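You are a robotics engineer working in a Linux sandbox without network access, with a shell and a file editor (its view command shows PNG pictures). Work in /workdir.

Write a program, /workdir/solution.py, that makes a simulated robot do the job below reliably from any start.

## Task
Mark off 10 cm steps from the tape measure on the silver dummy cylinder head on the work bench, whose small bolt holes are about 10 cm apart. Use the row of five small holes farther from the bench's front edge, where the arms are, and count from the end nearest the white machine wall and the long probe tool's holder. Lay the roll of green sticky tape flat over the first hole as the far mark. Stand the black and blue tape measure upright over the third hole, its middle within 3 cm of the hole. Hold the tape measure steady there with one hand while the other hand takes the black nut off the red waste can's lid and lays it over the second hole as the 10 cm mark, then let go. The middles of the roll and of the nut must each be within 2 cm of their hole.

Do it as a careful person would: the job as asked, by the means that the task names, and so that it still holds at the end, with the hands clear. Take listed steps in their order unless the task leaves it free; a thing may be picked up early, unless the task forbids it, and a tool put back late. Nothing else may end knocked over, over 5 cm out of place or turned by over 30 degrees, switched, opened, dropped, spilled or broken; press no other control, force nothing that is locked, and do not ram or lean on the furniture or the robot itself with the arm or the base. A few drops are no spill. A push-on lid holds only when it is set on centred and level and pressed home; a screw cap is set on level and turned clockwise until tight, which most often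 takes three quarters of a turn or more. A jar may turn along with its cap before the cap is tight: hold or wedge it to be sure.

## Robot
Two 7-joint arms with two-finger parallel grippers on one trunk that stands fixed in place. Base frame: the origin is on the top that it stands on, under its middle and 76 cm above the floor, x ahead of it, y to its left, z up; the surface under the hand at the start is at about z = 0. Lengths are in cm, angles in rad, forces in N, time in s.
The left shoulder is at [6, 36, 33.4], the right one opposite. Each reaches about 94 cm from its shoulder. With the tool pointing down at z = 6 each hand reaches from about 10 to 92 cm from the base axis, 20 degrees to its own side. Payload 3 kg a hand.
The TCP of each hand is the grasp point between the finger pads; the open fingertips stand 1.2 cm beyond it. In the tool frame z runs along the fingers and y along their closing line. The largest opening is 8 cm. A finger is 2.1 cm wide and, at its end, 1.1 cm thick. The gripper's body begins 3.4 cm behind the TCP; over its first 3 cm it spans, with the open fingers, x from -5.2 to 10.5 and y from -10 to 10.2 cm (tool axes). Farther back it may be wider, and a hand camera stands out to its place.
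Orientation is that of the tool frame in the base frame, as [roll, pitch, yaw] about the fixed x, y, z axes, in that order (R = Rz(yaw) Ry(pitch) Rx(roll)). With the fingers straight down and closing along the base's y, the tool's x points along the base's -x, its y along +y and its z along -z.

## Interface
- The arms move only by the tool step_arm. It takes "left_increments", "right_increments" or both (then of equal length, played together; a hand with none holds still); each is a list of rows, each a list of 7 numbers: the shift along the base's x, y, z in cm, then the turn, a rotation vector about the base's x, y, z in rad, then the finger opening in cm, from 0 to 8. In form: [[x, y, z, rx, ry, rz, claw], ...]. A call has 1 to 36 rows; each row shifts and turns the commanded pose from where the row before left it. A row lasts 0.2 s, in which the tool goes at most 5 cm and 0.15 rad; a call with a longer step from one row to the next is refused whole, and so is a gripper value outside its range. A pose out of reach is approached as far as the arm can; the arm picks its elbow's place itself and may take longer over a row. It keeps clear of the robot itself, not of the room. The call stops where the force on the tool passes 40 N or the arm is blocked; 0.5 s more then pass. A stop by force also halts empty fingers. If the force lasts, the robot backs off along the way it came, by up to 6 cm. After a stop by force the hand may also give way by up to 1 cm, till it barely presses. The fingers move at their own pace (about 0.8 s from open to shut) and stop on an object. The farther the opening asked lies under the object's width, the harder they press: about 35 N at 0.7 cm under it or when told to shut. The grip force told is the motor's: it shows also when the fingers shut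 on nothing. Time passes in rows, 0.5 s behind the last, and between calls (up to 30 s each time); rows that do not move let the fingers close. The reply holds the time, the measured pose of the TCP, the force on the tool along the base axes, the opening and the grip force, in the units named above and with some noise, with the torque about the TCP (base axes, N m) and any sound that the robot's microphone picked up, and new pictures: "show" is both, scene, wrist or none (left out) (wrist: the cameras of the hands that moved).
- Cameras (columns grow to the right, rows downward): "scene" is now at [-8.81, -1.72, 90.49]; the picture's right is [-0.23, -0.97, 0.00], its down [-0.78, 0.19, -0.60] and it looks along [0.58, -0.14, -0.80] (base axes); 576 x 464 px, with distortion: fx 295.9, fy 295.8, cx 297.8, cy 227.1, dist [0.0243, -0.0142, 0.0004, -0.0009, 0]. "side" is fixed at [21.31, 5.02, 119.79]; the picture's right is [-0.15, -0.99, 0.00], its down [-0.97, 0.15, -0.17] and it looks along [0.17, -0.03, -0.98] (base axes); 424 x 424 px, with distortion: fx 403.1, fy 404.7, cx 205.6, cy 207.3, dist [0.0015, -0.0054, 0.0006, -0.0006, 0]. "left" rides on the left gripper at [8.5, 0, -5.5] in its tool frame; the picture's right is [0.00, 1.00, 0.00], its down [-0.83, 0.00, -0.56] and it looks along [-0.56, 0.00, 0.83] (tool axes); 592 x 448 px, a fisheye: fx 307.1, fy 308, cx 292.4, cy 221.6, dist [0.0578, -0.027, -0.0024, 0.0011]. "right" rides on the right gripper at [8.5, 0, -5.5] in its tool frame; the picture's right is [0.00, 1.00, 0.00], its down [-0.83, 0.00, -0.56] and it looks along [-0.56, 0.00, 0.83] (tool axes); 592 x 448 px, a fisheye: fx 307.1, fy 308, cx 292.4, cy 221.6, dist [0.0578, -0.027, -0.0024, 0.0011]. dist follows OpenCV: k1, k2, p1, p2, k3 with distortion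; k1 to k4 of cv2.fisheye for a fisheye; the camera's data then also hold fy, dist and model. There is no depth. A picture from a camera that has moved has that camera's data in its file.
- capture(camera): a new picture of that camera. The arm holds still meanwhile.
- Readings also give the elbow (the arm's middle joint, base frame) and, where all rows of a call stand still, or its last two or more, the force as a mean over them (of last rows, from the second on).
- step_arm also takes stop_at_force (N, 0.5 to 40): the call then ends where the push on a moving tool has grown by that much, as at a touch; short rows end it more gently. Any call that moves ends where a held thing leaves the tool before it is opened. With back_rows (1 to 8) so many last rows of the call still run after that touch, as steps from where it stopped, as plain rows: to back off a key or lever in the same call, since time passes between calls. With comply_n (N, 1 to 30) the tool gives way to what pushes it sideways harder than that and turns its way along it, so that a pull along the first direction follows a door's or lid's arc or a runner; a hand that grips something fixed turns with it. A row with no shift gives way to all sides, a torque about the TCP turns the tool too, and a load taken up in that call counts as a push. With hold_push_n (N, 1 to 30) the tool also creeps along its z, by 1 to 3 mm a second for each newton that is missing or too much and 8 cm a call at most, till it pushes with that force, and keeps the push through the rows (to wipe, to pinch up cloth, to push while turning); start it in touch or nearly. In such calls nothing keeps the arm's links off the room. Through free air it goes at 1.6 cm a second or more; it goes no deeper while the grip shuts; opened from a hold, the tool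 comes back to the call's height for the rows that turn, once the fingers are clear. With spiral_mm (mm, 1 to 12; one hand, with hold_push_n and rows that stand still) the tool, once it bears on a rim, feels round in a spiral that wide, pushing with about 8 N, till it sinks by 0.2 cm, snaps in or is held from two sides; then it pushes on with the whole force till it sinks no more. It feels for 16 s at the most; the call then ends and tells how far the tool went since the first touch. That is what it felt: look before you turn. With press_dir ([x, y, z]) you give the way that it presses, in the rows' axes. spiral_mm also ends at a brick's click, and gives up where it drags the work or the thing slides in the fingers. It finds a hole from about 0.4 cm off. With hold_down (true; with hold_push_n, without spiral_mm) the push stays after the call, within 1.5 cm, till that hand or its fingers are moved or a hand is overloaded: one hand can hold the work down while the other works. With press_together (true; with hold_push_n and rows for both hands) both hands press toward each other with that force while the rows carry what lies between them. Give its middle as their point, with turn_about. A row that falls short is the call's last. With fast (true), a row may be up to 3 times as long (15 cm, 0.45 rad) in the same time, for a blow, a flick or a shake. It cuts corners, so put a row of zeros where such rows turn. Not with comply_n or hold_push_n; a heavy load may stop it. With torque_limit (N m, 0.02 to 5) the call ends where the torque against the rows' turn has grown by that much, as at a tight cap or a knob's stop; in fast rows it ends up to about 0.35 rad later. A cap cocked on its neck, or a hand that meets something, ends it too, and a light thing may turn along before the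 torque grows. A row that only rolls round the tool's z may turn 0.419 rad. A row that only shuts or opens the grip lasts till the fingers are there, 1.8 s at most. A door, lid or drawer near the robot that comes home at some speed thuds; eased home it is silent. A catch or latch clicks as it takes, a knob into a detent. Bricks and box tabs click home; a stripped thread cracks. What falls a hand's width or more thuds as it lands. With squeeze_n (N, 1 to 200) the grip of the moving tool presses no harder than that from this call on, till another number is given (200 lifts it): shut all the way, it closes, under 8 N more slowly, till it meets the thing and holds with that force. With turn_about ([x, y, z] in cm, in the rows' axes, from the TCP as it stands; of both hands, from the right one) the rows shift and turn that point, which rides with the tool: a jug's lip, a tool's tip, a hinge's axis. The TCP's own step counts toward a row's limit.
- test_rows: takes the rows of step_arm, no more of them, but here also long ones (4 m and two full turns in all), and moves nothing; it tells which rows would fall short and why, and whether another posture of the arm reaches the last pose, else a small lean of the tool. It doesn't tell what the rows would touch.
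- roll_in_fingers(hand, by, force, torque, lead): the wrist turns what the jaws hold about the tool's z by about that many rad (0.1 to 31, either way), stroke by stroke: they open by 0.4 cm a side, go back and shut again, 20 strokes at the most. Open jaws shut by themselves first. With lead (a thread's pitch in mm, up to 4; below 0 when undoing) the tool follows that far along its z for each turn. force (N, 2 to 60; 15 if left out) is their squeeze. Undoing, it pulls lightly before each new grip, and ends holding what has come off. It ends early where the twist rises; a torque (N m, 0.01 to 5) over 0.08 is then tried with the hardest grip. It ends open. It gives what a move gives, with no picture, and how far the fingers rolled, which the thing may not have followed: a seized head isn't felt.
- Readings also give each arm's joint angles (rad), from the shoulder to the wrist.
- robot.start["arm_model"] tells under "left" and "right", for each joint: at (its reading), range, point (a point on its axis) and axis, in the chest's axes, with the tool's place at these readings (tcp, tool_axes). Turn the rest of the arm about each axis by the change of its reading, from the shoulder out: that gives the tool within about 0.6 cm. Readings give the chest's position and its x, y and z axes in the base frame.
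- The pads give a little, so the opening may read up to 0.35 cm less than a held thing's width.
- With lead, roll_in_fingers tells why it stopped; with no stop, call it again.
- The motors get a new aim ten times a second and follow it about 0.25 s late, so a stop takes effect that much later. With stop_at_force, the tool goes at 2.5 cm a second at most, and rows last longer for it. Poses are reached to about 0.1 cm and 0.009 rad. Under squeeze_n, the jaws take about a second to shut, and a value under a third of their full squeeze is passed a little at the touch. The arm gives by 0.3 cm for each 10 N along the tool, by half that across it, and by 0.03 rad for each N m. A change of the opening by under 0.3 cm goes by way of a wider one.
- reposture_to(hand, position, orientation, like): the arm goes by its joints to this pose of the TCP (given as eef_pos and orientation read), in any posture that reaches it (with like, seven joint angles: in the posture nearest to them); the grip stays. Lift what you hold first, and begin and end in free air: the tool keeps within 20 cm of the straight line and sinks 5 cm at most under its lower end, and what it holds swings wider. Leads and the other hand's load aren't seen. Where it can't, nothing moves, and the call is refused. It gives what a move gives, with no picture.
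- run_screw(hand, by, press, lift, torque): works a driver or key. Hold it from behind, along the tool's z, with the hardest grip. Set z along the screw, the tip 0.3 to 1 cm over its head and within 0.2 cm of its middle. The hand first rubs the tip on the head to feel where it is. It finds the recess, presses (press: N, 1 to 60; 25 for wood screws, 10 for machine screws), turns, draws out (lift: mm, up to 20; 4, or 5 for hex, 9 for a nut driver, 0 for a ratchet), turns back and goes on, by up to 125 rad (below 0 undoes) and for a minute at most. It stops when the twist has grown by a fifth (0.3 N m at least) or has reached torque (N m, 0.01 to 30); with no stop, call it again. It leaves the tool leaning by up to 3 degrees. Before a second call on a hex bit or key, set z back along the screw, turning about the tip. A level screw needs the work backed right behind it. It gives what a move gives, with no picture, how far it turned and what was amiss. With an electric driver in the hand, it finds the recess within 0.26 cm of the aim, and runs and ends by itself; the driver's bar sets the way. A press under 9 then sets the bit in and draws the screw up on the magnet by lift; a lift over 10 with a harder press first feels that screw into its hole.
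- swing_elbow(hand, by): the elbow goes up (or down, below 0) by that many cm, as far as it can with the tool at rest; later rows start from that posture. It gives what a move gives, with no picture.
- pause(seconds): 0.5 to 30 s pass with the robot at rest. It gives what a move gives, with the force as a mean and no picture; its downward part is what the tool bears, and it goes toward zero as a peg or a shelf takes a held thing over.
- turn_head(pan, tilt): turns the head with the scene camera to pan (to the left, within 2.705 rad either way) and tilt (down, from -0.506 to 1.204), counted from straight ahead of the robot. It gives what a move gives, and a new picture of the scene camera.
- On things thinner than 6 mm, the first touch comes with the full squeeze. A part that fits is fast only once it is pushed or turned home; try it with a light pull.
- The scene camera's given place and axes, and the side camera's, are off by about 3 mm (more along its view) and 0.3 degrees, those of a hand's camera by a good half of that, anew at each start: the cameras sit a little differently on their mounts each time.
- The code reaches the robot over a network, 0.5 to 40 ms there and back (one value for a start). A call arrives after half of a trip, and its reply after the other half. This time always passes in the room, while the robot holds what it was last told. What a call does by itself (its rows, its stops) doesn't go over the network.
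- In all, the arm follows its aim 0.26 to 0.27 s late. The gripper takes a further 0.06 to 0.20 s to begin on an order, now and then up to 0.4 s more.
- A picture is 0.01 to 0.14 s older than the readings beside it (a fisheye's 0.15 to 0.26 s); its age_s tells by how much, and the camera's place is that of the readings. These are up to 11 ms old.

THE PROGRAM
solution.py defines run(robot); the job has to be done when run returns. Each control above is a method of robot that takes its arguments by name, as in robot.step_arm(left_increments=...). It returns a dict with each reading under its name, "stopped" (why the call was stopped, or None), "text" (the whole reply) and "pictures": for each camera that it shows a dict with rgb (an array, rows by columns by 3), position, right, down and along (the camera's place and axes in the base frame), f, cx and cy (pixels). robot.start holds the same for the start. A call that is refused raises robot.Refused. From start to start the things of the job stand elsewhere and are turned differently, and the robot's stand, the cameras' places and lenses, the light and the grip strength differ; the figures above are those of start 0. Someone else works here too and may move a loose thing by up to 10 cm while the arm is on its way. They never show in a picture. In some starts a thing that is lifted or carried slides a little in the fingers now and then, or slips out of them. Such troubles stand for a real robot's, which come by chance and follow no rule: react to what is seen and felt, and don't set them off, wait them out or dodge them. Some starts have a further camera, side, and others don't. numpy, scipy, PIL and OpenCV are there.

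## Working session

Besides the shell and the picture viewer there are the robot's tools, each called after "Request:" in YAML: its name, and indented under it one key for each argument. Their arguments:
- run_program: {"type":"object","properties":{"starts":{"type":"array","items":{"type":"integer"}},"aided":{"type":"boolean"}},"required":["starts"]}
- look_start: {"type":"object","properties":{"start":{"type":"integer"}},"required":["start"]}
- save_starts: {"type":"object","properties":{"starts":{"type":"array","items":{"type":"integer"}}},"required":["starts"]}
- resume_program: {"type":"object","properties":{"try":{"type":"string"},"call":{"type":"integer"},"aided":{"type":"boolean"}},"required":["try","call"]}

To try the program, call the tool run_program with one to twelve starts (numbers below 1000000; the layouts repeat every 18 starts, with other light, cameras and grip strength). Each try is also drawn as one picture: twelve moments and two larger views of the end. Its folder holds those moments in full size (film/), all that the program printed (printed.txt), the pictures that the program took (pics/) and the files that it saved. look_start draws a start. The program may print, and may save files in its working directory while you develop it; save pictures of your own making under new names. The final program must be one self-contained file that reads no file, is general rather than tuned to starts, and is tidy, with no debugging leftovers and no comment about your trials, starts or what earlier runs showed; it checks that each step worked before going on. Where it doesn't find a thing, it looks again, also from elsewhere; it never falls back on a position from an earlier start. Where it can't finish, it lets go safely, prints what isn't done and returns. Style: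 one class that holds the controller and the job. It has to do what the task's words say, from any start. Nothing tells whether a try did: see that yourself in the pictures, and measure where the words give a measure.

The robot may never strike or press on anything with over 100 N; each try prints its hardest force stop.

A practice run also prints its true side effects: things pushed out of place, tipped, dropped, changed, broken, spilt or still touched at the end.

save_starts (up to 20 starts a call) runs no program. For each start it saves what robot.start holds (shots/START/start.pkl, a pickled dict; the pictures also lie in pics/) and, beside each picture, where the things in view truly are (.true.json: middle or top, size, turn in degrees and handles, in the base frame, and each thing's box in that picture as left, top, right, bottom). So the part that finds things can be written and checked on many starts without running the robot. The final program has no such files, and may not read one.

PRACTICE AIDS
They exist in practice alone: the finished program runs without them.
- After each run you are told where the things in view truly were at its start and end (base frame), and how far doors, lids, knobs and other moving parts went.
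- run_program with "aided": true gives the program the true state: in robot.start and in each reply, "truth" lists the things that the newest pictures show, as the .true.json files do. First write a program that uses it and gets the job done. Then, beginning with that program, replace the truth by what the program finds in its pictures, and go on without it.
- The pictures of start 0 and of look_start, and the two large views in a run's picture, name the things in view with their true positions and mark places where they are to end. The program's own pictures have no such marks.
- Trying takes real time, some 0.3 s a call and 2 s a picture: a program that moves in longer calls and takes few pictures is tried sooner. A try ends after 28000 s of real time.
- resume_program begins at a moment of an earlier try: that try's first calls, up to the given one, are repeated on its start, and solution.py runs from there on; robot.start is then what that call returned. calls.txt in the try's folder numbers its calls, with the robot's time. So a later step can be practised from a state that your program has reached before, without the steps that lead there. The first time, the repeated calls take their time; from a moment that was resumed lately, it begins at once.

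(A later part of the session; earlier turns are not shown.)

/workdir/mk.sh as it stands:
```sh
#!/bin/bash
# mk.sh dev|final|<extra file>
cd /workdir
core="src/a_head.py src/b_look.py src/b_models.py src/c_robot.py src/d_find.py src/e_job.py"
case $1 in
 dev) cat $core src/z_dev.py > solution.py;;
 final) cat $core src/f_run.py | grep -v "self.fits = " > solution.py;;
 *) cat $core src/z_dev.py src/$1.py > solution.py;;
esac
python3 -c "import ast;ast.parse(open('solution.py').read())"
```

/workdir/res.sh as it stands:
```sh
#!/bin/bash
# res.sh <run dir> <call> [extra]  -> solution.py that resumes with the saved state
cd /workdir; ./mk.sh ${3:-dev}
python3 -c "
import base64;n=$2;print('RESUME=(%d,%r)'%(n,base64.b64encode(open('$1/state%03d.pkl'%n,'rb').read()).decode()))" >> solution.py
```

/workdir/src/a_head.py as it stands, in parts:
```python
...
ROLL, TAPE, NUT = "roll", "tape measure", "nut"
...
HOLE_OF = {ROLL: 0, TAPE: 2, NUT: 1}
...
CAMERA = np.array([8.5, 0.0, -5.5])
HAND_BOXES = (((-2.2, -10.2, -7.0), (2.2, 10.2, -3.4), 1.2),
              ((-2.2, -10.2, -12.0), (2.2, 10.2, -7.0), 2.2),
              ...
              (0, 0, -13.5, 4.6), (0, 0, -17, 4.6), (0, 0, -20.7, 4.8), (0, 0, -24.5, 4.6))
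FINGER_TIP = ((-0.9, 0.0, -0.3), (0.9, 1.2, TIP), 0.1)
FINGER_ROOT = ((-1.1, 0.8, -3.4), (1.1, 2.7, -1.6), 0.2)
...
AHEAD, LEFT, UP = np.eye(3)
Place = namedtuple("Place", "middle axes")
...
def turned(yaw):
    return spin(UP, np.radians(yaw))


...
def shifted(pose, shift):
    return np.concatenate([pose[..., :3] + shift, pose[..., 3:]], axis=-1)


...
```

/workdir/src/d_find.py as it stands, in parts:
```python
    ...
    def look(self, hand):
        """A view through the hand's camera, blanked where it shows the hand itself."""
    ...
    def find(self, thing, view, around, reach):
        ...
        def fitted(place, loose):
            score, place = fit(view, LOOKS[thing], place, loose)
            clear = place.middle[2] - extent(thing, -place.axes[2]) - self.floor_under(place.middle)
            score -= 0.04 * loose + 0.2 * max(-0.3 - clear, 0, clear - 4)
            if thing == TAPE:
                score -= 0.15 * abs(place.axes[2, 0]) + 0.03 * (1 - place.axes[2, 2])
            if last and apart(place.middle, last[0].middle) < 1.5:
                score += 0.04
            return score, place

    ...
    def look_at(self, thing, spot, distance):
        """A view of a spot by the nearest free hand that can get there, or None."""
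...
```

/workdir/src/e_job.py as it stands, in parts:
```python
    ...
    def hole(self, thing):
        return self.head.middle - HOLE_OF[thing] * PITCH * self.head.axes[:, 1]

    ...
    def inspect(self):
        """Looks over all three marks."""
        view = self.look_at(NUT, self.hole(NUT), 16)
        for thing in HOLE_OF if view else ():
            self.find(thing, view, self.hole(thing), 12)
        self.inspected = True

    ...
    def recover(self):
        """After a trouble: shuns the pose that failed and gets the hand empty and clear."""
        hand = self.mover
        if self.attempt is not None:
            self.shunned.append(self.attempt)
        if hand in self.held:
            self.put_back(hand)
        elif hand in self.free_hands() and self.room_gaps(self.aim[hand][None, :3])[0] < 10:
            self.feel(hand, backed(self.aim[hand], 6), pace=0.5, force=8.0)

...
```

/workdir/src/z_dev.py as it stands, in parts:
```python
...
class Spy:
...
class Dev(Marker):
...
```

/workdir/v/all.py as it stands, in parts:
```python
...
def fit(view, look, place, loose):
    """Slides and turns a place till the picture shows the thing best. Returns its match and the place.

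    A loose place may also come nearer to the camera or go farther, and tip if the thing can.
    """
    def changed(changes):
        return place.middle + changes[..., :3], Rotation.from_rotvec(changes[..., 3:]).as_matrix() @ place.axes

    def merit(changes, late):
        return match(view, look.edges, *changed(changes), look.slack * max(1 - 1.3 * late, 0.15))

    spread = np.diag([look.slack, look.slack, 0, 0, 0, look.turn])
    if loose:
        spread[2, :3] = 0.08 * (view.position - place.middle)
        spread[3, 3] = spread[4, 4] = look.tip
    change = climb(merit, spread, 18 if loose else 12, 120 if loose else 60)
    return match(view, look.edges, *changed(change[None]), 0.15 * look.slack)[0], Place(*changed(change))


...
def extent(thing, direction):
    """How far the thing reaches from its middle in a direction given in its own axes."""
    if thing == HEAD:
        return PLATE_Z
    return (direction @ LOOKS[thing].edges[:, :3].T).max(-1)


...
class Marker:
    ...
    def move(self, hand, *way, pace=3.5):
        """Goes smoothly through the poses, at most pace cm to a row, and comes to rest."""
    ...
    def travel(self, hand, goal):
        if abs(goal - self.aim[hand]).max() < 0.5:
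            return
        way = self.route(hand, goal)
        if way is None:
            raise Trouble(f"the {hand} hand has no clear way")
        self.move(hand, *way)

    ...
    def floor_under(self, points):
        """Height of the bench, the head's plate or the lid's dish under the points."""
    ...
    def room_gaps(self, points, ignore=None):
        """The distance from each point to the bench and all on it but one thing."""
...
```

```bash
cd /workdir
python3 - <<'E'
p='src/a_head.py'; s=open(p).read()
a=s.index("HAND_BOXES = "); b=s.index("FINGER_TIP = ")
s=s[:a]+'''HAND_BOXES = (((-2.2, -10.2, -5.8), (2.2, 10.2, -3.4), 1.2),
              ((-2.2, -10.2, -12.0), (2.2, 10.2, -7.0), 2.2))
HAND_FLANKS = [(x * back, y * side, z, 1.5) for x, y in ((3.7, 1.3), (3.7, 4.4), (3.3, 7.3), (1.9, 8.7))
               for back in (-1, 1) for side in (-1, 1) for z in (-5.4, -8.4)]
HAND_BALLS = ((8.8, -0.6, -6.2, 1.9), (8.8, 0.6, -6.2, 1.9), (6.2, 0, -7.5, 0.9), *HAND_FLANKS,
              (0, 0, -13.5, 4.6), (0, 0, -17, 4.6), (0, 0, -20.7, 4.8), (0, 0, -24.5, 4.6))
'''+s[b:]
open(p,'w').write(s)
p='src/d_find.py'; s=open(p).read()
s=s.replace('''            clear = place.middle[2] - extent(thing, -place.axes[2]) - self.floor_under(place.middle)
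            score -= 0.04 * loose + 0.2 * max(-0.3 - clear, 0, clear - 4)
''','''            if loose:
                foot = place.middle - extent(thing, -place.axes[2]) * UP
                sunk, afloat = self.floor_under(foot) - foot[2], self.room_gaps(foot)
                score -= 0.04 + 0.2 * max(sunk - 0.3, 0) + 0.1 * max(afloat - 0.3, 0)
''')
open(p,'w').write(s)
p='src/e_job.py'; s=open(p).read()
s=s.replace('''        view = self.look_at(NUT, self.hole(NUT), 16)
        for thing in HOLE_OF if view else ():
            self.find''','''        self.travel("right", np.r_[self.hole(NUT) + 18 * UP, 0, 0, 0])
        view = self.look("right")
        for thing in HOLE_OF:
            self.find''')
s=s.replace("self.room_gaps(self.aim[hand][None, :3])[0]","self.room_gaps(self.aim[hand][:3])")
open(p,'w').write(s)
E
cat > src/z_exp.py <<'E'

class Exp(Dev):
    def survey(s):
        s.head=Place(np.array([37.65,-11.4,11.4]),np.eye(3)); s.can=np.array([47.25,29.45])
        s.seen={ROLL:Place(np.array([37.67,-11.25,12.3]),np.eye(3)),TAPE:Place(np.array([37.64,-30.26,14.77]),turned(89)),NUT:Place(np.array([34.45,-18.9,11.78]),np.eye(3))}
        s.clues={k:v.middle for k,v in s.seen.items()}; s.unlaid={NUT}; s.steadying=True; s.claw['right']=0.0
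    def put(s,hand,spot):
        s.move(hand,shifted(s.aim[hand],12*UP)); Dev.put(s,hand,spot)
def run(robot):
    m=Exp(Spy(robot)); m.run()
E
./mk.sh z_exp
```

```text
(no output)
```

Request:
resume_program:
  try: "010_start19"
  call: 118

```text
start 19: the program ran to its end; ended at 704 s after 134 calls; force stops 3, the hardest at 54 N; side effects: none; picture: runs/013_start19/film.png
truly, at the start (base frame, cm): insulating tape middle [59.4, -1.2, 1.0], turned 159.0 degrees; dummy head on the bench middle [33.0, -31.7, 8.3], turned -90.0 degrees; tape measure middle [58.9, -19.3, 3.3], turned -90.0 degrees; black nut middle [48.1, 28.5, 26.4], turned -65.0 degrees; waste can lid middle [47.0, 29.8, 27.5], turned to -0.0 degrees (shut 0.0, open 98.0); probe tool zero button middle [21.8, 5.3, 25.6], slid to -0.0 (shut 0.0, open 0.4); probe tool slide switch middle [21.8, 9.7, 25.6], slid to 0.0 (shut 0.0, open 1.2); multi-probe tool middle [23.1, 18.5, 21.4], turned -90.0 degrees; red waste can middle [47.0, 30.3, 13.7], turned -90.0 degrees; right seat foot middle [22.0, 4.1, 13.0], slid to -0.0 (shut 0.0, open 0.3); head bolt middle [40.0, -61.8, 7.7], turned 2.0 degrees; setting bar middle [50.0, -30.9, 0.8], turned -89.0 degrees; steel oil pot middle [40.0, 1.1, 3.0], turned -90.0 degrees; head bolt middle [35.0, -61.8, 7.7], turned -21.0 degrees; fourth probe middle [22.0, 8.9, 8.5], slid to -0.0 (shut 0.0, open 1.4); sponge middle [35.0, 11.1, 1.6]
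truly, at the end (base frame, cm): insulating tape middle [53.8, 0.2, 1.0], turned 139.0 degrees; dummy head on the bench middle [33.0, -31.7, 8.3], turned -90.0 degrees; tape measure middle [37.8, -30.5, 14.7], turned 91.0 degrees; black nut middle [37.0, -11.8, 11.8], turned -101.0 degrees; waste can lid middle [47.0, 29.8, 27.5], turned to -0.0 degrees (shut 0.0, open 98.0); probe tool slide switch middle [21.8, 9.7, 25.6], slid to 0.0 (shut 0.0, open 1.2); probe tool zero button middle [21.8, 5.3, 25.6], slid to -0.0 (shut 0.0, open 0.4); multi-probe tool middle [23.1, 18.5, 21.4], turned -90.0 degrees; red waste can middle [47.0, 30.3, 13.7], turned -90.0 degrees; third probe middle [22.0, 18.5, 8.5], slid to -0.0 (shut 0.0, open 1.4); fourth probe middle [22.0, 8.9, 8.5], slid to -0.0 (shut 0.0, open 1.4); second probe middle [22.0, 28.1, 8.5], slid to -0.0 (shut 0.0, open 1.4); sponge middle [35.0, 11.1, 1.6]; setting bar middle [50.0, -30.9, 0.8], turned -89.0 degrees; fifth probe middle [22.0, -0.7, 8.5], slid to -0.0 (shut 0.0, open 1.4); steel oil pot middle [40.0, 1.1, 3.0], turned -90.0 degrees
truly, parts that move: waste can lid turns from 0 (shut) to 98 (open) degrees: -0 at the start, -0 to -0 on the way, -0 at the end; probe tool zero button slides from 0 (shut) to 4 (open) mm: -0 at the start, -0 to -0 on the way, -0 at the end; probe tool slide switch slides from 0 (shut) to 12 (open) mm: 0 at the start, 0 to 0 on the way, 0 at the end; right seat foot slides from 0 (shut) to 3 (open) mm: -0 at the start, -0 to -0 on the way, -0 at the end; fourth probe slides from 0 (shut) to 14 (open) mm: -0 at the start, -0 to -0 on the way, -0 at the end; fifth probe slides from 0 (shut) to 14 (open) mm: -0 at the start, -0 to -0 on the way, -0 at the end; third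 probe slides from 0 (shut) to 14 (open) mm: -0 at the start, -0 to -0 on the way, -0 at the end; second probe slides from 0 (shut) to 14 (open) mm: -0 at the start, -0 to -0 on the way, -0 at the end
Trying again: the tape measure is no longer where it was.
Trying again: the left hand has no room at the nut.
Trying again: there is no room for a hand at the nut.
Trying again: there is no room for a hand at the nut.
Trying again: there is no room for a hand at the nut.
Trying again: there is no room for a hand at the nut.
Trying again: there is no room for a hand at the nut.
Trying again: there is no room for a hand at the nut.
Trying again: there is no room for a hand at the nut.
Trying again: there is no room for a hand at the nut.
Trying again: there is no room for a hand at the nut.
Trying again: there is no room for a hand at the nut.
Trying again: there is no room for a hand at the nut.
Trying again: there is no room for a hand at the nut.
Trying again: there is no room for a hand at the nut.
Trying again: there is no room for a hand at the nut.
Trying again: there is no room for a hand at the nut.
Trying again: there is no room for a hand at the nut.
Trying again: there is no room for a hand at the nut.
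Giving up: too many tries have failed.
Not done: the nut isn't seen over hole 2.
```

```bash
cd /workdir && head -75 runs/013_start19/log.txt | cut -c1-215
```

```text
STEP call 0 t 392.8 missing ['nut'] steady True cpu 1
  t400.7 left [41.03, 15.96, 42.91, 0.02, -9.51, 0.03] w7.97 F[0.3, -0.2, 0.2] M[0.0, 0.02, 0.02] q [-0.1, -0.5, 0.5, 2.2, 0.3, 1.5, 0.3]  ['stops so far: 3, the hardest at 54 N']
  t402.4 right [37.63, -31.14, 16.3, 89.9, 17.99, 0.09] w6.02 F[0.3, -0.2, -0.1] M[0.02, -0.02, 0.0] q [0.9, -0.6, -1.1, 3.0, -0.5, 0.6, -1.3]  ['stops so far: 3, the hardest at 54 N']
  t405.5 right [37.58, -33.99, 24.92, 89.9, 17.99, 0.09] w6.02 F[0.4, -0.3, -0.2] M[-0.01, 0.03, 0.02] q [0.7, -0.9, -0.9, 2.9, -0.4, 0.9, -1.3]  ['stops so far: 3, the hardest at 54 N']
STEP call 4 t 405.5 missing ['nut'] steady False cpu 1
  t409.1 left [41.94, 27.0, 55.03, -0.11, -9.8, 0.09] w7.97 F[-0.4, 0.3, 0.0] M[-0.02, 0.0, 0.0] q [-0.2, -0.5, 0.3, 1.9, 0.2, 1.8, 0.1]  ['stops so far: 3, the hardest at 54 N']
  t416.1 right [40.89, -33.85, 42.06, 0.03, -10.08, 0.02] w6.02 F[0.3, 0.6, 0.3] M[-0.01, 0.03, -0.01] q [0.4, -0.6, -0.3, 2.3, -0.1, 1.5, 0.2]  ['stops so far: 3, the hardest at 54 N']
  t417.4 right [40.89, -33.85, 42.06, 0.03, -10.08, 0.02] w8.02 F[0.6, -0.4, 0.6] M[0.01, 0.03, -0.01] q [0.4, -0.6, -0.3, 2.3, -0.1, 1.5, 0.2]  ['stops so far: 3, the hardest at 54 N']
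 choose right tape measure [37.63, -31.06, 16.27, 89.0, 18.0, 0.0] [[41.0, -34.0, 42.0, 0.0], [40.0, -34.0, 38.0, 22.0], [39.0, -34.0, 33.0, 45.0], [38.0, -34.0, 29.0, 67.0], [38.0, -34.0, 25.0, 89.0]]
  t419.9 right [40.89, -33.85, 42.05, 0.03, -10.08, 0.02] w5.98 F[0.5, 0.2, 0.2] M[0.0, -0.01, 0.04] q [0.4, -0.6, -0.3, 2.3, -0.1, 1.5, 0.2]  ['stops so far: 3, the hardest at 54 N']
  t426.4 right [37.6, -33.87, 24.77, 89.1, 18.11, -0.09] w5.98 F[0.7, 0.4, -0.6] M[0.01, 0.02, -0.02] q [0.7, -0.9, -0.9, 2.9, -0.4, 0.9, -1.3]  ['stops so far: 3, the hardest at 54 N']
  t427.4 right [37.6, -33.87, 24.77, 88.99, 18.11, -0.09] w5.98 F[0.5, 0.2, -1.1] M[0.0, 0.0, 0.02] q [0.7, -0.9, -0.9, 2.9, -0.4, 0.9, -1.3]  ['stops so far: 3, the hardest at 54 N']
 find#1 tape measure NOT 0.13/0.09 [38.7, -22.44, 15.16] yaw -8 tilt 119
  t433.7 right [37.6, -33.87, 24.77, 88.99, 18.11, -0.09] w5.98 F[-0.2, -0.1, 0.0] M[-0.01, 0.03, -0.01] q [0.7, -0.9, -0.9, 2.9, -0.4, 0.9, -1.3]  ['stops so far: 3, the hardest at 54 N']
TROUBLE the tape measure is no longer where it was
STEP call 16 t 433.7 missing ['tape measure', 'nut'] steady False cpu 8
 choose right tape measure [37.24, -32.55, 36.78, 80.0, 6.0, 0.0] [[38.0, -34.0, 25.0, 89.0], [37.0, -34.0, 28.0, 87.0], [37.0, -33.0, 31.0, 84.0], [37.0, -33.0, 34.0, 82.0], [37.0, -33.0, 37.0, 80.0]]
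  t437.6 right [37.19, -32.57, 36.68, 79.88, 5.9, -0.2] w5.98 F[-0.8, 0.9, 0.9] M[-0.01, -0.03, 0.03] q [0.7, -0.9, -0.5, 2.7, -0.3, 1.3, -1.0]  ['stops so far: 3, the hardest at 54 N']
  t438.9 right [37.19, -32.57, 36.68, 79.88, 5.9, -0.2] w7.99 F[0.6, 0.4, 0.0] M[-0.03, 0.0, 0.0] q [0.7, -0.9, -0.5, 2.7, -0.3, 1.3, -1.0]  ['stops so far: 3, the hardest at 54 N']
 find#2 tape measure NOT 0.36/0.24 [19.97, -5.58, 4.89] yaw 98 tilt 22
 choose right tape measure [44.04, -32.55, 25.38, 100.0, 6.0, 0.0] [[37.0, -33.0, 37.0, 80.0], [39.0, -33.0, 34.0, 85.0], [41.0, -33.0, 31.0, 90.0], [42.0, -33.0, 28.0, 95.0], [44.0, -33.0, 25.0, 100.0]]
  t447.4 right [44.01, -32.63, 25.36, 100.09, 5.9, 0.2] w7.99 F[-0.6, -0.4, -0.6] M[-0.02, 0.04, -0.02] q [0.9, -0.6, -0.9, 2.7, -0.4, 0.9, -1.3]  ['stops so far: 3, the hardest at 54 N']
 find#3 tape measure 0.65/0.20 [58.96, -19.46, 3.37] yaw -89 tilt 0
STEP call 23 t 447.4 missing ['tape measure', 'nut'] steady False cpu 20
 choose right tape measure [58.96, -19.46, 4.79, -89.44, 0.0, 0.0] [[44.0, -33.0, 25.0, 100.0], [48.0, -29.0, 22.0, 53.0], [52.0, -26.0, 20.0, 5.0], [55.0, -23.0, 17.0, -42.0], [59.0, -19.0, 14.0, -89.0]]
  t470.3 right [58.91, -19.42, 13.66, -89.13, 0.17, 0.09] w7.99 F[1.1, 0.4, 0.7] M[0.0, -0.01, 0.0] q [1.0, 0.4, -0.7, 2.2, 0.4, 0.7, 1.6]  ['stops so far: 3, the hardest at 54 N']
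  t471.2 right [58.91, -19.42, 13.66, -89.13, 0.17, 0.09] w7.99 F[0.5, 0.6, -0.2] M[-0.04, 0.01, 0.01] q [1.0, 0.4, -0.7, 2.2, 0.4, 0.7, 1.6]  ['stops so far: 3, the hardest at 54 N']
 find#4 tape measure 0.82/0.22 [58.88, -19.27, 3.37] yaw -92 tilt 0
  t478.4 right [58.83, -19.18, 8.77, -89.13, 0.11, 0.09] w7.99 F[-0.5, -0.4, 0.2] M[-0.01, -0.05, 0.0] q [0.9, 0.5, -0.6, 2.2, 0.5, 0.6, 1.5]  ['stops so far: 3, the hardest at 54 N']
 find#5 tape measure 0.91/0.24 [58.87, -19.32, 3.37] yaw -92 tilt 0
  t485.5 right [58.81, -19.28, 8.75, -89.13, 0.11, 0.09] w7.99 F[-0.3, 0.4, 1.2] M[0.0, 0.02, 0.0] q [0.9, 0.5, -0.6, 2.2, 0.5, 0.6, 1.5]  ['stops so far: 3, the hardest at 54 N']
  t489.4 right [58.78, -19.3, 4.73, -89.19, 0.11, 0.21] w7.99 F[-0.4, -0.1, 0.6] M[-0.04, -0.02, -0.01] q [0.9, 0.6, -0.5, 2.2, 0.6, 0.5, 1.5]  ['stops so far: 3, the hardest at 54 N']
  t491.4 right [58.79, -19.33, 4.73, -89.19, 0.11, 0.21] w3.21 F[0.1, -0.2, 0.6] M[0.05, -0.07, 0.02] q [0.9, 0.6, -0.5, 2.2, 0.6, 0.5, 1.5]  ['stops so far: 3, the hardest at 54 N']
  t493.7 right [58.76, -19.34, 16.71, -89.19, 0.23, 0.09] w3.21 F[-0.7, -0.1, -2.4] M[0.0, -0.05, -0.02] q [1.0, 0.3, -0.7, 2.2, 0.3, 0.7, 1.6]  ['stops so far: 3, the hardest at 54 N']
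 choose right tape measure [37.65, -30.5, 16.13, 90.0, 0.11, 0.0] [[59.0, -19.0, 19.0, -89.0], [58.0, -21.0, 18.0, -54.0], [54.0, -27.0, 16.0, 3.0], [40.0, -30.0, 21.0, 39.0], [38.0, -30.0, 19.0, 90.0]]
  t521.0 right [37.63, -30.37, 18.53, 90.22, -0.0, 0.09] w3.21 F[-0.5, 0.3, -2.7] M[0.02, 0.02, 0.0] q [0.8, -0.6, -0.8, 2.9, -0.6, 0.7, -1.0]  ['stops so far: 3, the hardest at 54 N']
  t522.9 right [37.57, -30.45, 17.0, 90.22, 0.0, 0.03] w3.2 F[0.6, 0.7, -2.8] M[0.03, -0.02, 0.01] q [0.8, -0.5, -0.8, 2.9, -0.6, 0.7, -1.0]  ['stops so far: 3, the hardest at 54 N']
  t524.0 right [37.6, -30.46, 16.93, 90.22, -0.0, 0.09] w3.2 F[0.5, -0.9, -2.5] M[0.0, 0.01, 0.03] q [0.8, -0.5, -0.8, 2.9, -0.6, 0.7, -1.0] stopped in row 3 (right hand): the force on the tool changed by as much as
  t525.0 right [37.64, -30.47, 16.93, 90.22, 0.0, 0.03] w3.2 F[-0.2, 0.7, -2.8] M[0.01, -0.02, -0.04] q [0.8, -0.5, -0.8, 2.9, -0.6, 0.7, -1.0] stopped in row 2 (right hand): the force on the tool changed by as much
  t526.5 right [37.64, -30.47, 16.92, 90.22, -0.0, 0.09] w6.15 F[0.2, 0.4, 0.7] M[-0.02, 0.02, -0.01] q [0.8, -0.5, -0.8, 2.9, -0.6, 0.7, -1.0]  ['stops so far: 3, the hardest at 54 N']
  t529.6 right [37.6, -30.42, 25.77, 90.22, 0.0, 0.03] w6.15 F[0.0, -0.7, -0.1] M[0.0, -0.01, -0.02] q [0.8, -0.8, -0.6, 2.8, -0.5, 1.0, -1.0]  ['stops so far: 3, the hardest at 54 N']
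 find#6 tape measure 0.75/0.20 [37.74, -30.65, 14.77] yaw 91 tilt 0
STEP call 43 t 529.6 missing ['nut'] steady False cpu 55
  t540.5 right [40.96, -33.98, 41.85, -0.06, -10.08, 0.15] w6.15 F[-0.5, 0.0, 0.1] M[0.01, 0.02, -0.03] q [0.5, -0.6, -0.3, 2.3, -0.1, 1.5, 0.2]  ['stops so far: 3, the hardest at 54 N']
  t542.0 right [40.95, -33.98, 41.84, -0.06, -10.08, 0.15] w7.97 F[0.6, 0.0, -0.2] M[0.01, -0.02, 0.01] q [0.5, -0.6, -0.3, 2.3, -0.1, 1.5, 0.2]  ['stops so far: 3, the hardest at 54 N']
 choose right tape measure [37.75, -31.45, 16.27, 91.16, 18.0, 0.0] [[41.0, -34.0, 42.0, -0.0], [40.0, -34.0, 38.0, 23.0], [39.0, -34.0, 33.0, 46.0], [39.0, -34.0, 29.0, 68.0], [38.0, -34.0, 25.0, 91.0]]
  t544.7 right [40.95, -33.98, 41.84, -0.06, -10.08, 0.15] w5.99 F[0.2, -0.6, 1.1] M[0.0, 0.01, -0.01] q [0.5, -0.6, -0.3, 2.3, -0.1, 1.5, 0.2]  ['stops so far: 3, the hardest at 54 N']
  t551.2 right [37.84, -34.13, 24.72, 90.93, 18.11, -0.09] w5.99 F[-0.2, -0.4, -0.5] M[0.0, 0.01, 0.01] q [0.8, -0.9, -0.9, 2.9, -0.5, 0.9, -1.3]  ['stops so far: 3, the hardest at 54 N']
  t552.1 right [37.84, -34.13, 24.72, 90.99, 17.99, -0.09] w5.99 F[0.0, 0.2, 0.6] M[0.01, -0.02, 0.03] q [0.8, -0.9, -0.9, 2.9, -0.5, 0.9, -1.3]  ['stops so far: 3, the hardest at 54 N']
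 find#7 tape measure 0.83/0.21 [37.81, -30.55, 14.77] yaw 88 tilt 0
  t558.4 right [37.86, -32.36, 19.79, 90.99, 17.99, -0.09] w5.99 F[-0.2, 0.7, -0.2] M[-0.02, -0.01, -0.01] q [0.8, -0.7, -1.0, 2.9, -0.5, 0.7, -1.3]  ['stops so far: 3, the hardest at 54 N']
 find#8 tape measure 0.84/0.19 [37.74, -30.5, 14.77] yaw 91 tilt 0
  t564.5 right [37.86, -32.37, 19.8, 90.99, 17.99, -0.09] w5.99 F[0.3, -0.4, 0.1] M[-0.03, -0.01, 0.0] q [0.8, -0.7, -1.0, 2.9, -0.5, 0.7, -1.3]  ['stops so far: 3, the hardest at 54 N']
  t568.2 right [37.86, -31.27, 16.24, 90.99, 18.11, -0.09] w5.99 F[0.2, -0.2, 0.5] M[0.0, 0.01, 0.01] q [0.9, -0.6, -1.2, 3.0, -0.5, 0.6, -1.3]  ['stops so far: 3, the hardest at 54 N']
  t569.7 right [37.84, -31.31, 16.23, 90.99, 17.99, -0.09] w3.2 F[0.5, 0.5, 0.0] M[0.0, 0.02, 0.0] q [0.9, -0.6, -1.2, 3.0, -0.5, 0.6, -1.3]  ['stops so far: 3, the hardest at 54 N']
STEP call 57 t 569.7 missing ['nut'] steady True cpu 64
 choose left nut [34.53, -19.04, 12.65, -60.0, 4.0, 0.0] [[42.0, 27.0, 55.0, 0.0], [40.0, 16.0, 47.0, -15.0], [38.0, 4.0, 38.0, -30.0], [36.0, -7.0, 30.0, -45.0], [34.0, -18.0, 22.0, -60.0]]
  t573.0 left [41.95, 26.99, 55.03, -0.11, -9.8, 0.09] w3.04 F[0.0, 0.3, 0.2] M[-0.03, -0.01, -0.04] q [-0.2, -0.5, 0.3, 1.9, 0.2, 1.8, 0.1]  ['stops so far: 3, the hardest at 54 N']
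  t580.3 left [34.08, -18.55, 21.67, -59.89, 4.3, 0.21] w3.04 F[-0.3, -1.1, 0.1] M[0.0, 0.0, 0.0] q [0.3, 0.4, 0.8, 2.0, -0.4, 0.8, 0.3]  ['stops so far: 3, the hardest at 54 N']
  t581.2 left [34.08, -18.54, 21.67, -59.89, 4.18, 0.21] w3.04 F[-0.1, 0.1, -0.3] M[0.01, 0.0, 0.02] q [0.3, 0.4, 0.8, 2.0, -0.4, 0.8, 0.3]  ['stops so far: 3, the hardest at 54 N']
 find#9 nut 0.84/0.42 [37.82, -19.93, 11.78] yaw 41 tilt 0
  t584.0 left [34.08, -18.54, 21.67, -59.89, 4.18, 0.21] w3.04 F[0.7, 0.0, -0.1] M[0.0, 0.01, -0.04] q [0.3, 0.4, 0.8, 2.0, -0.4, 0.8, 0.3]  ['stops so far: 3, the hardest at 54 N']
 choose left nut [37.82, -19.9, 12.65, -79.29, 4.0, 0.0] [[34.0, -18.0, 22.0, -60.0], [35.0, -19.0, 22.0, -65.0], [36.0, -19.0, 22.0, -70.0], [37.0, -19.0, 22.0, -74.0], [38.0, -19.0, 22.0, -79.0]]
  t587.9 left [37.66, -19.27, 21.58, -79.32, 4.13, 0.21] w3.04 F[-0.2, 0.2, -0.7] M[-0.03, 0.03, -0.05] q [0.3, 0.5, 0.9, 1.9, -0.5, 0.9, -0.0]  ['stops so far: 3, the hardest at 54 N']
  t588.8 left [37.66, -19.27, 21.58, -79.31, 4.13, 0.32] w3.04 F[0.3, -0.2, -0.1] M[-0.02, -0.01, -0.03] q [0.3, 0.5, 0.9, 1.9, -0.5, 0.9, -0.0]  ['stops so far: 3, the hardest at 54 N']
 find#10 nut 0.78/0.42 [37.74, -20.0, 11.78] yaw 24 tilt 0
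  t591.7 left [37.66, -19.27, 21.58, -79.31, 4.13, 0.32] w3.04 F[0.3, -0.6, -0.1] M[-0.01, 0.01, -0.01] q [0.3, 0.5, 0.9, 1.9, -0.5, 0.9, -0.0]  ['stops so far: 3, the hardest at 54 N']
 choose left nut [37.74, -19.96, 12.65, -96.29, 4.0, 0.0] [[38.0, -19.0, 22.0, -79.0], [38.0, -19.0, 22.0, -84.0], [38.0, -19.0, 22.0, -88.0], [38.0, -19.0, 22.0, -92.0], [38.0, -19.0, 22.0, -96.0]]
  t595.3 left [37.73, -19.31, 21.62, -96.11, 4.18, 0.09] w3.04 F[0.4, 0.1, 0.4] M[0.0, -0.03, 0.01] q [0.2, 0.6, 0.9, 1.9, -0.5, 0.9, -0.3]  ['stops so far: 3, the hardest at 54 N']
  t596.2 left [37.73, -19.31, 21.63, -96.11, 4.18, 0.09] w3.04 F[-1.1, 0.4, 0.0] M[0.03, -0.02, 0.0] q [0.2, 0.6, 0.9, 1.9, -0.5, 0.9, -0.3]  ['stops so far: 3, the hardest at 54 N']
 find#11 nut 0.85/0.44 [37.68, -19.93, 11.78] yaw 25 tilt 0
  t601.0 left [37.68, -19.72, 15.1, -96.11, 4.18, 0.09] w3.04 F[-0.1, -0.1, 0.8] M[0.03, -0.02, -0.03] q [0.3, 0.7, 0.8, 1.9, -0.6, 0.8, -0.2]  ['stops so far: 3, the hardest at 54 N']
 find#12 nut 0.66/0.35 [36.91, -12.08, 11.78] yaw 17 tilt 0
  t605.0 left [37.8, -19.38, 21.65, -96.11, 4.18, 0.09] w3.04 F[0.0, -0.7, -0.4] M[-0.04, -0.04, 0.01] q [0.2, 0.6, 0.9, 1.9, -0.5, 0.9, -0.3]  ['stops so far: 3, the hardest at 54 N']
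TROUBLE the left hand has no room at the nut
```

View /workdir/runs/013_start19/film.png

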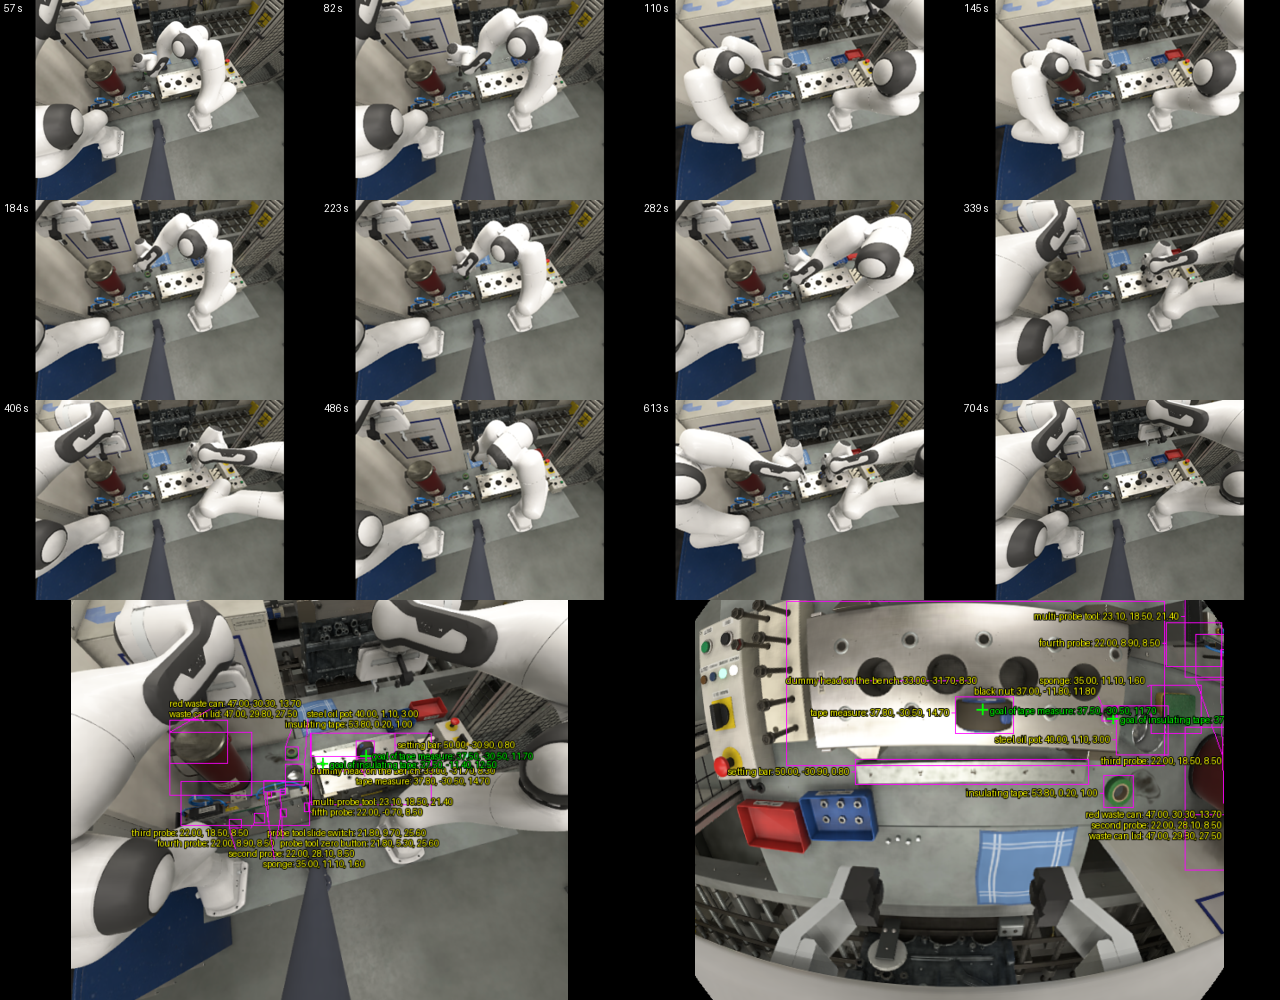

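```bash
cd /workdir && ls && cat mk.sh && wc -l src/*.py
```

```text
base.py
cam.py
dbg.py
kin.py
log.txt
m1.txt
m2.txt
mk.sh
mock.py
mont.py
pick.py
pics
res.sh
runs
shots
snaps.py
solution.py
src
src_v1
src_v2
src_v3
start0
t1.py
t10.py
t11.py
t12.py
t13.py
t14.py
t15.py
t16.py
t17.py
t18.py
t19.py
t2.py
t20.py
t21.py
t22.py
t23.py
t24.py
t25.py
t26.py
t27.py
t28.py
t3.py
t4.py
t5.py
t6.py
t7.py
t8.py
t9.py
tab.py
v
vis.py
#!/bin/bash
# mk.sh dev|final|<extra file>
cd /workdir
core="src/a_head.py src/b_look.py src/b_models.py src/c_robot.py src/d_find.py src/e_job.py"
case $1 in
 dev) cat $core src/z_dev.py > solution.py;;
 final) cat $core src/f_run.py | grep -v "self.fits = " > solution.py;;
 *) cat $core src/z_dev.py src/$1.py > solution.py;;
esac
python3 -c "import ast;ast.parse(open('solution.py').read())"
  180 src/a_head.py
  147 src/b_look.py
  106 src/b_models.py
  340 src/c_robot.py
  135 src/d_find.py
  267 src/e_job.py
    4 src/f_run.py
   63 src/z_aided.py
   65 src/z_dev.py
   49 src/z_drop.py
   10 src/z_exp.py
   14 src/z_probe.py
 1380 total
```

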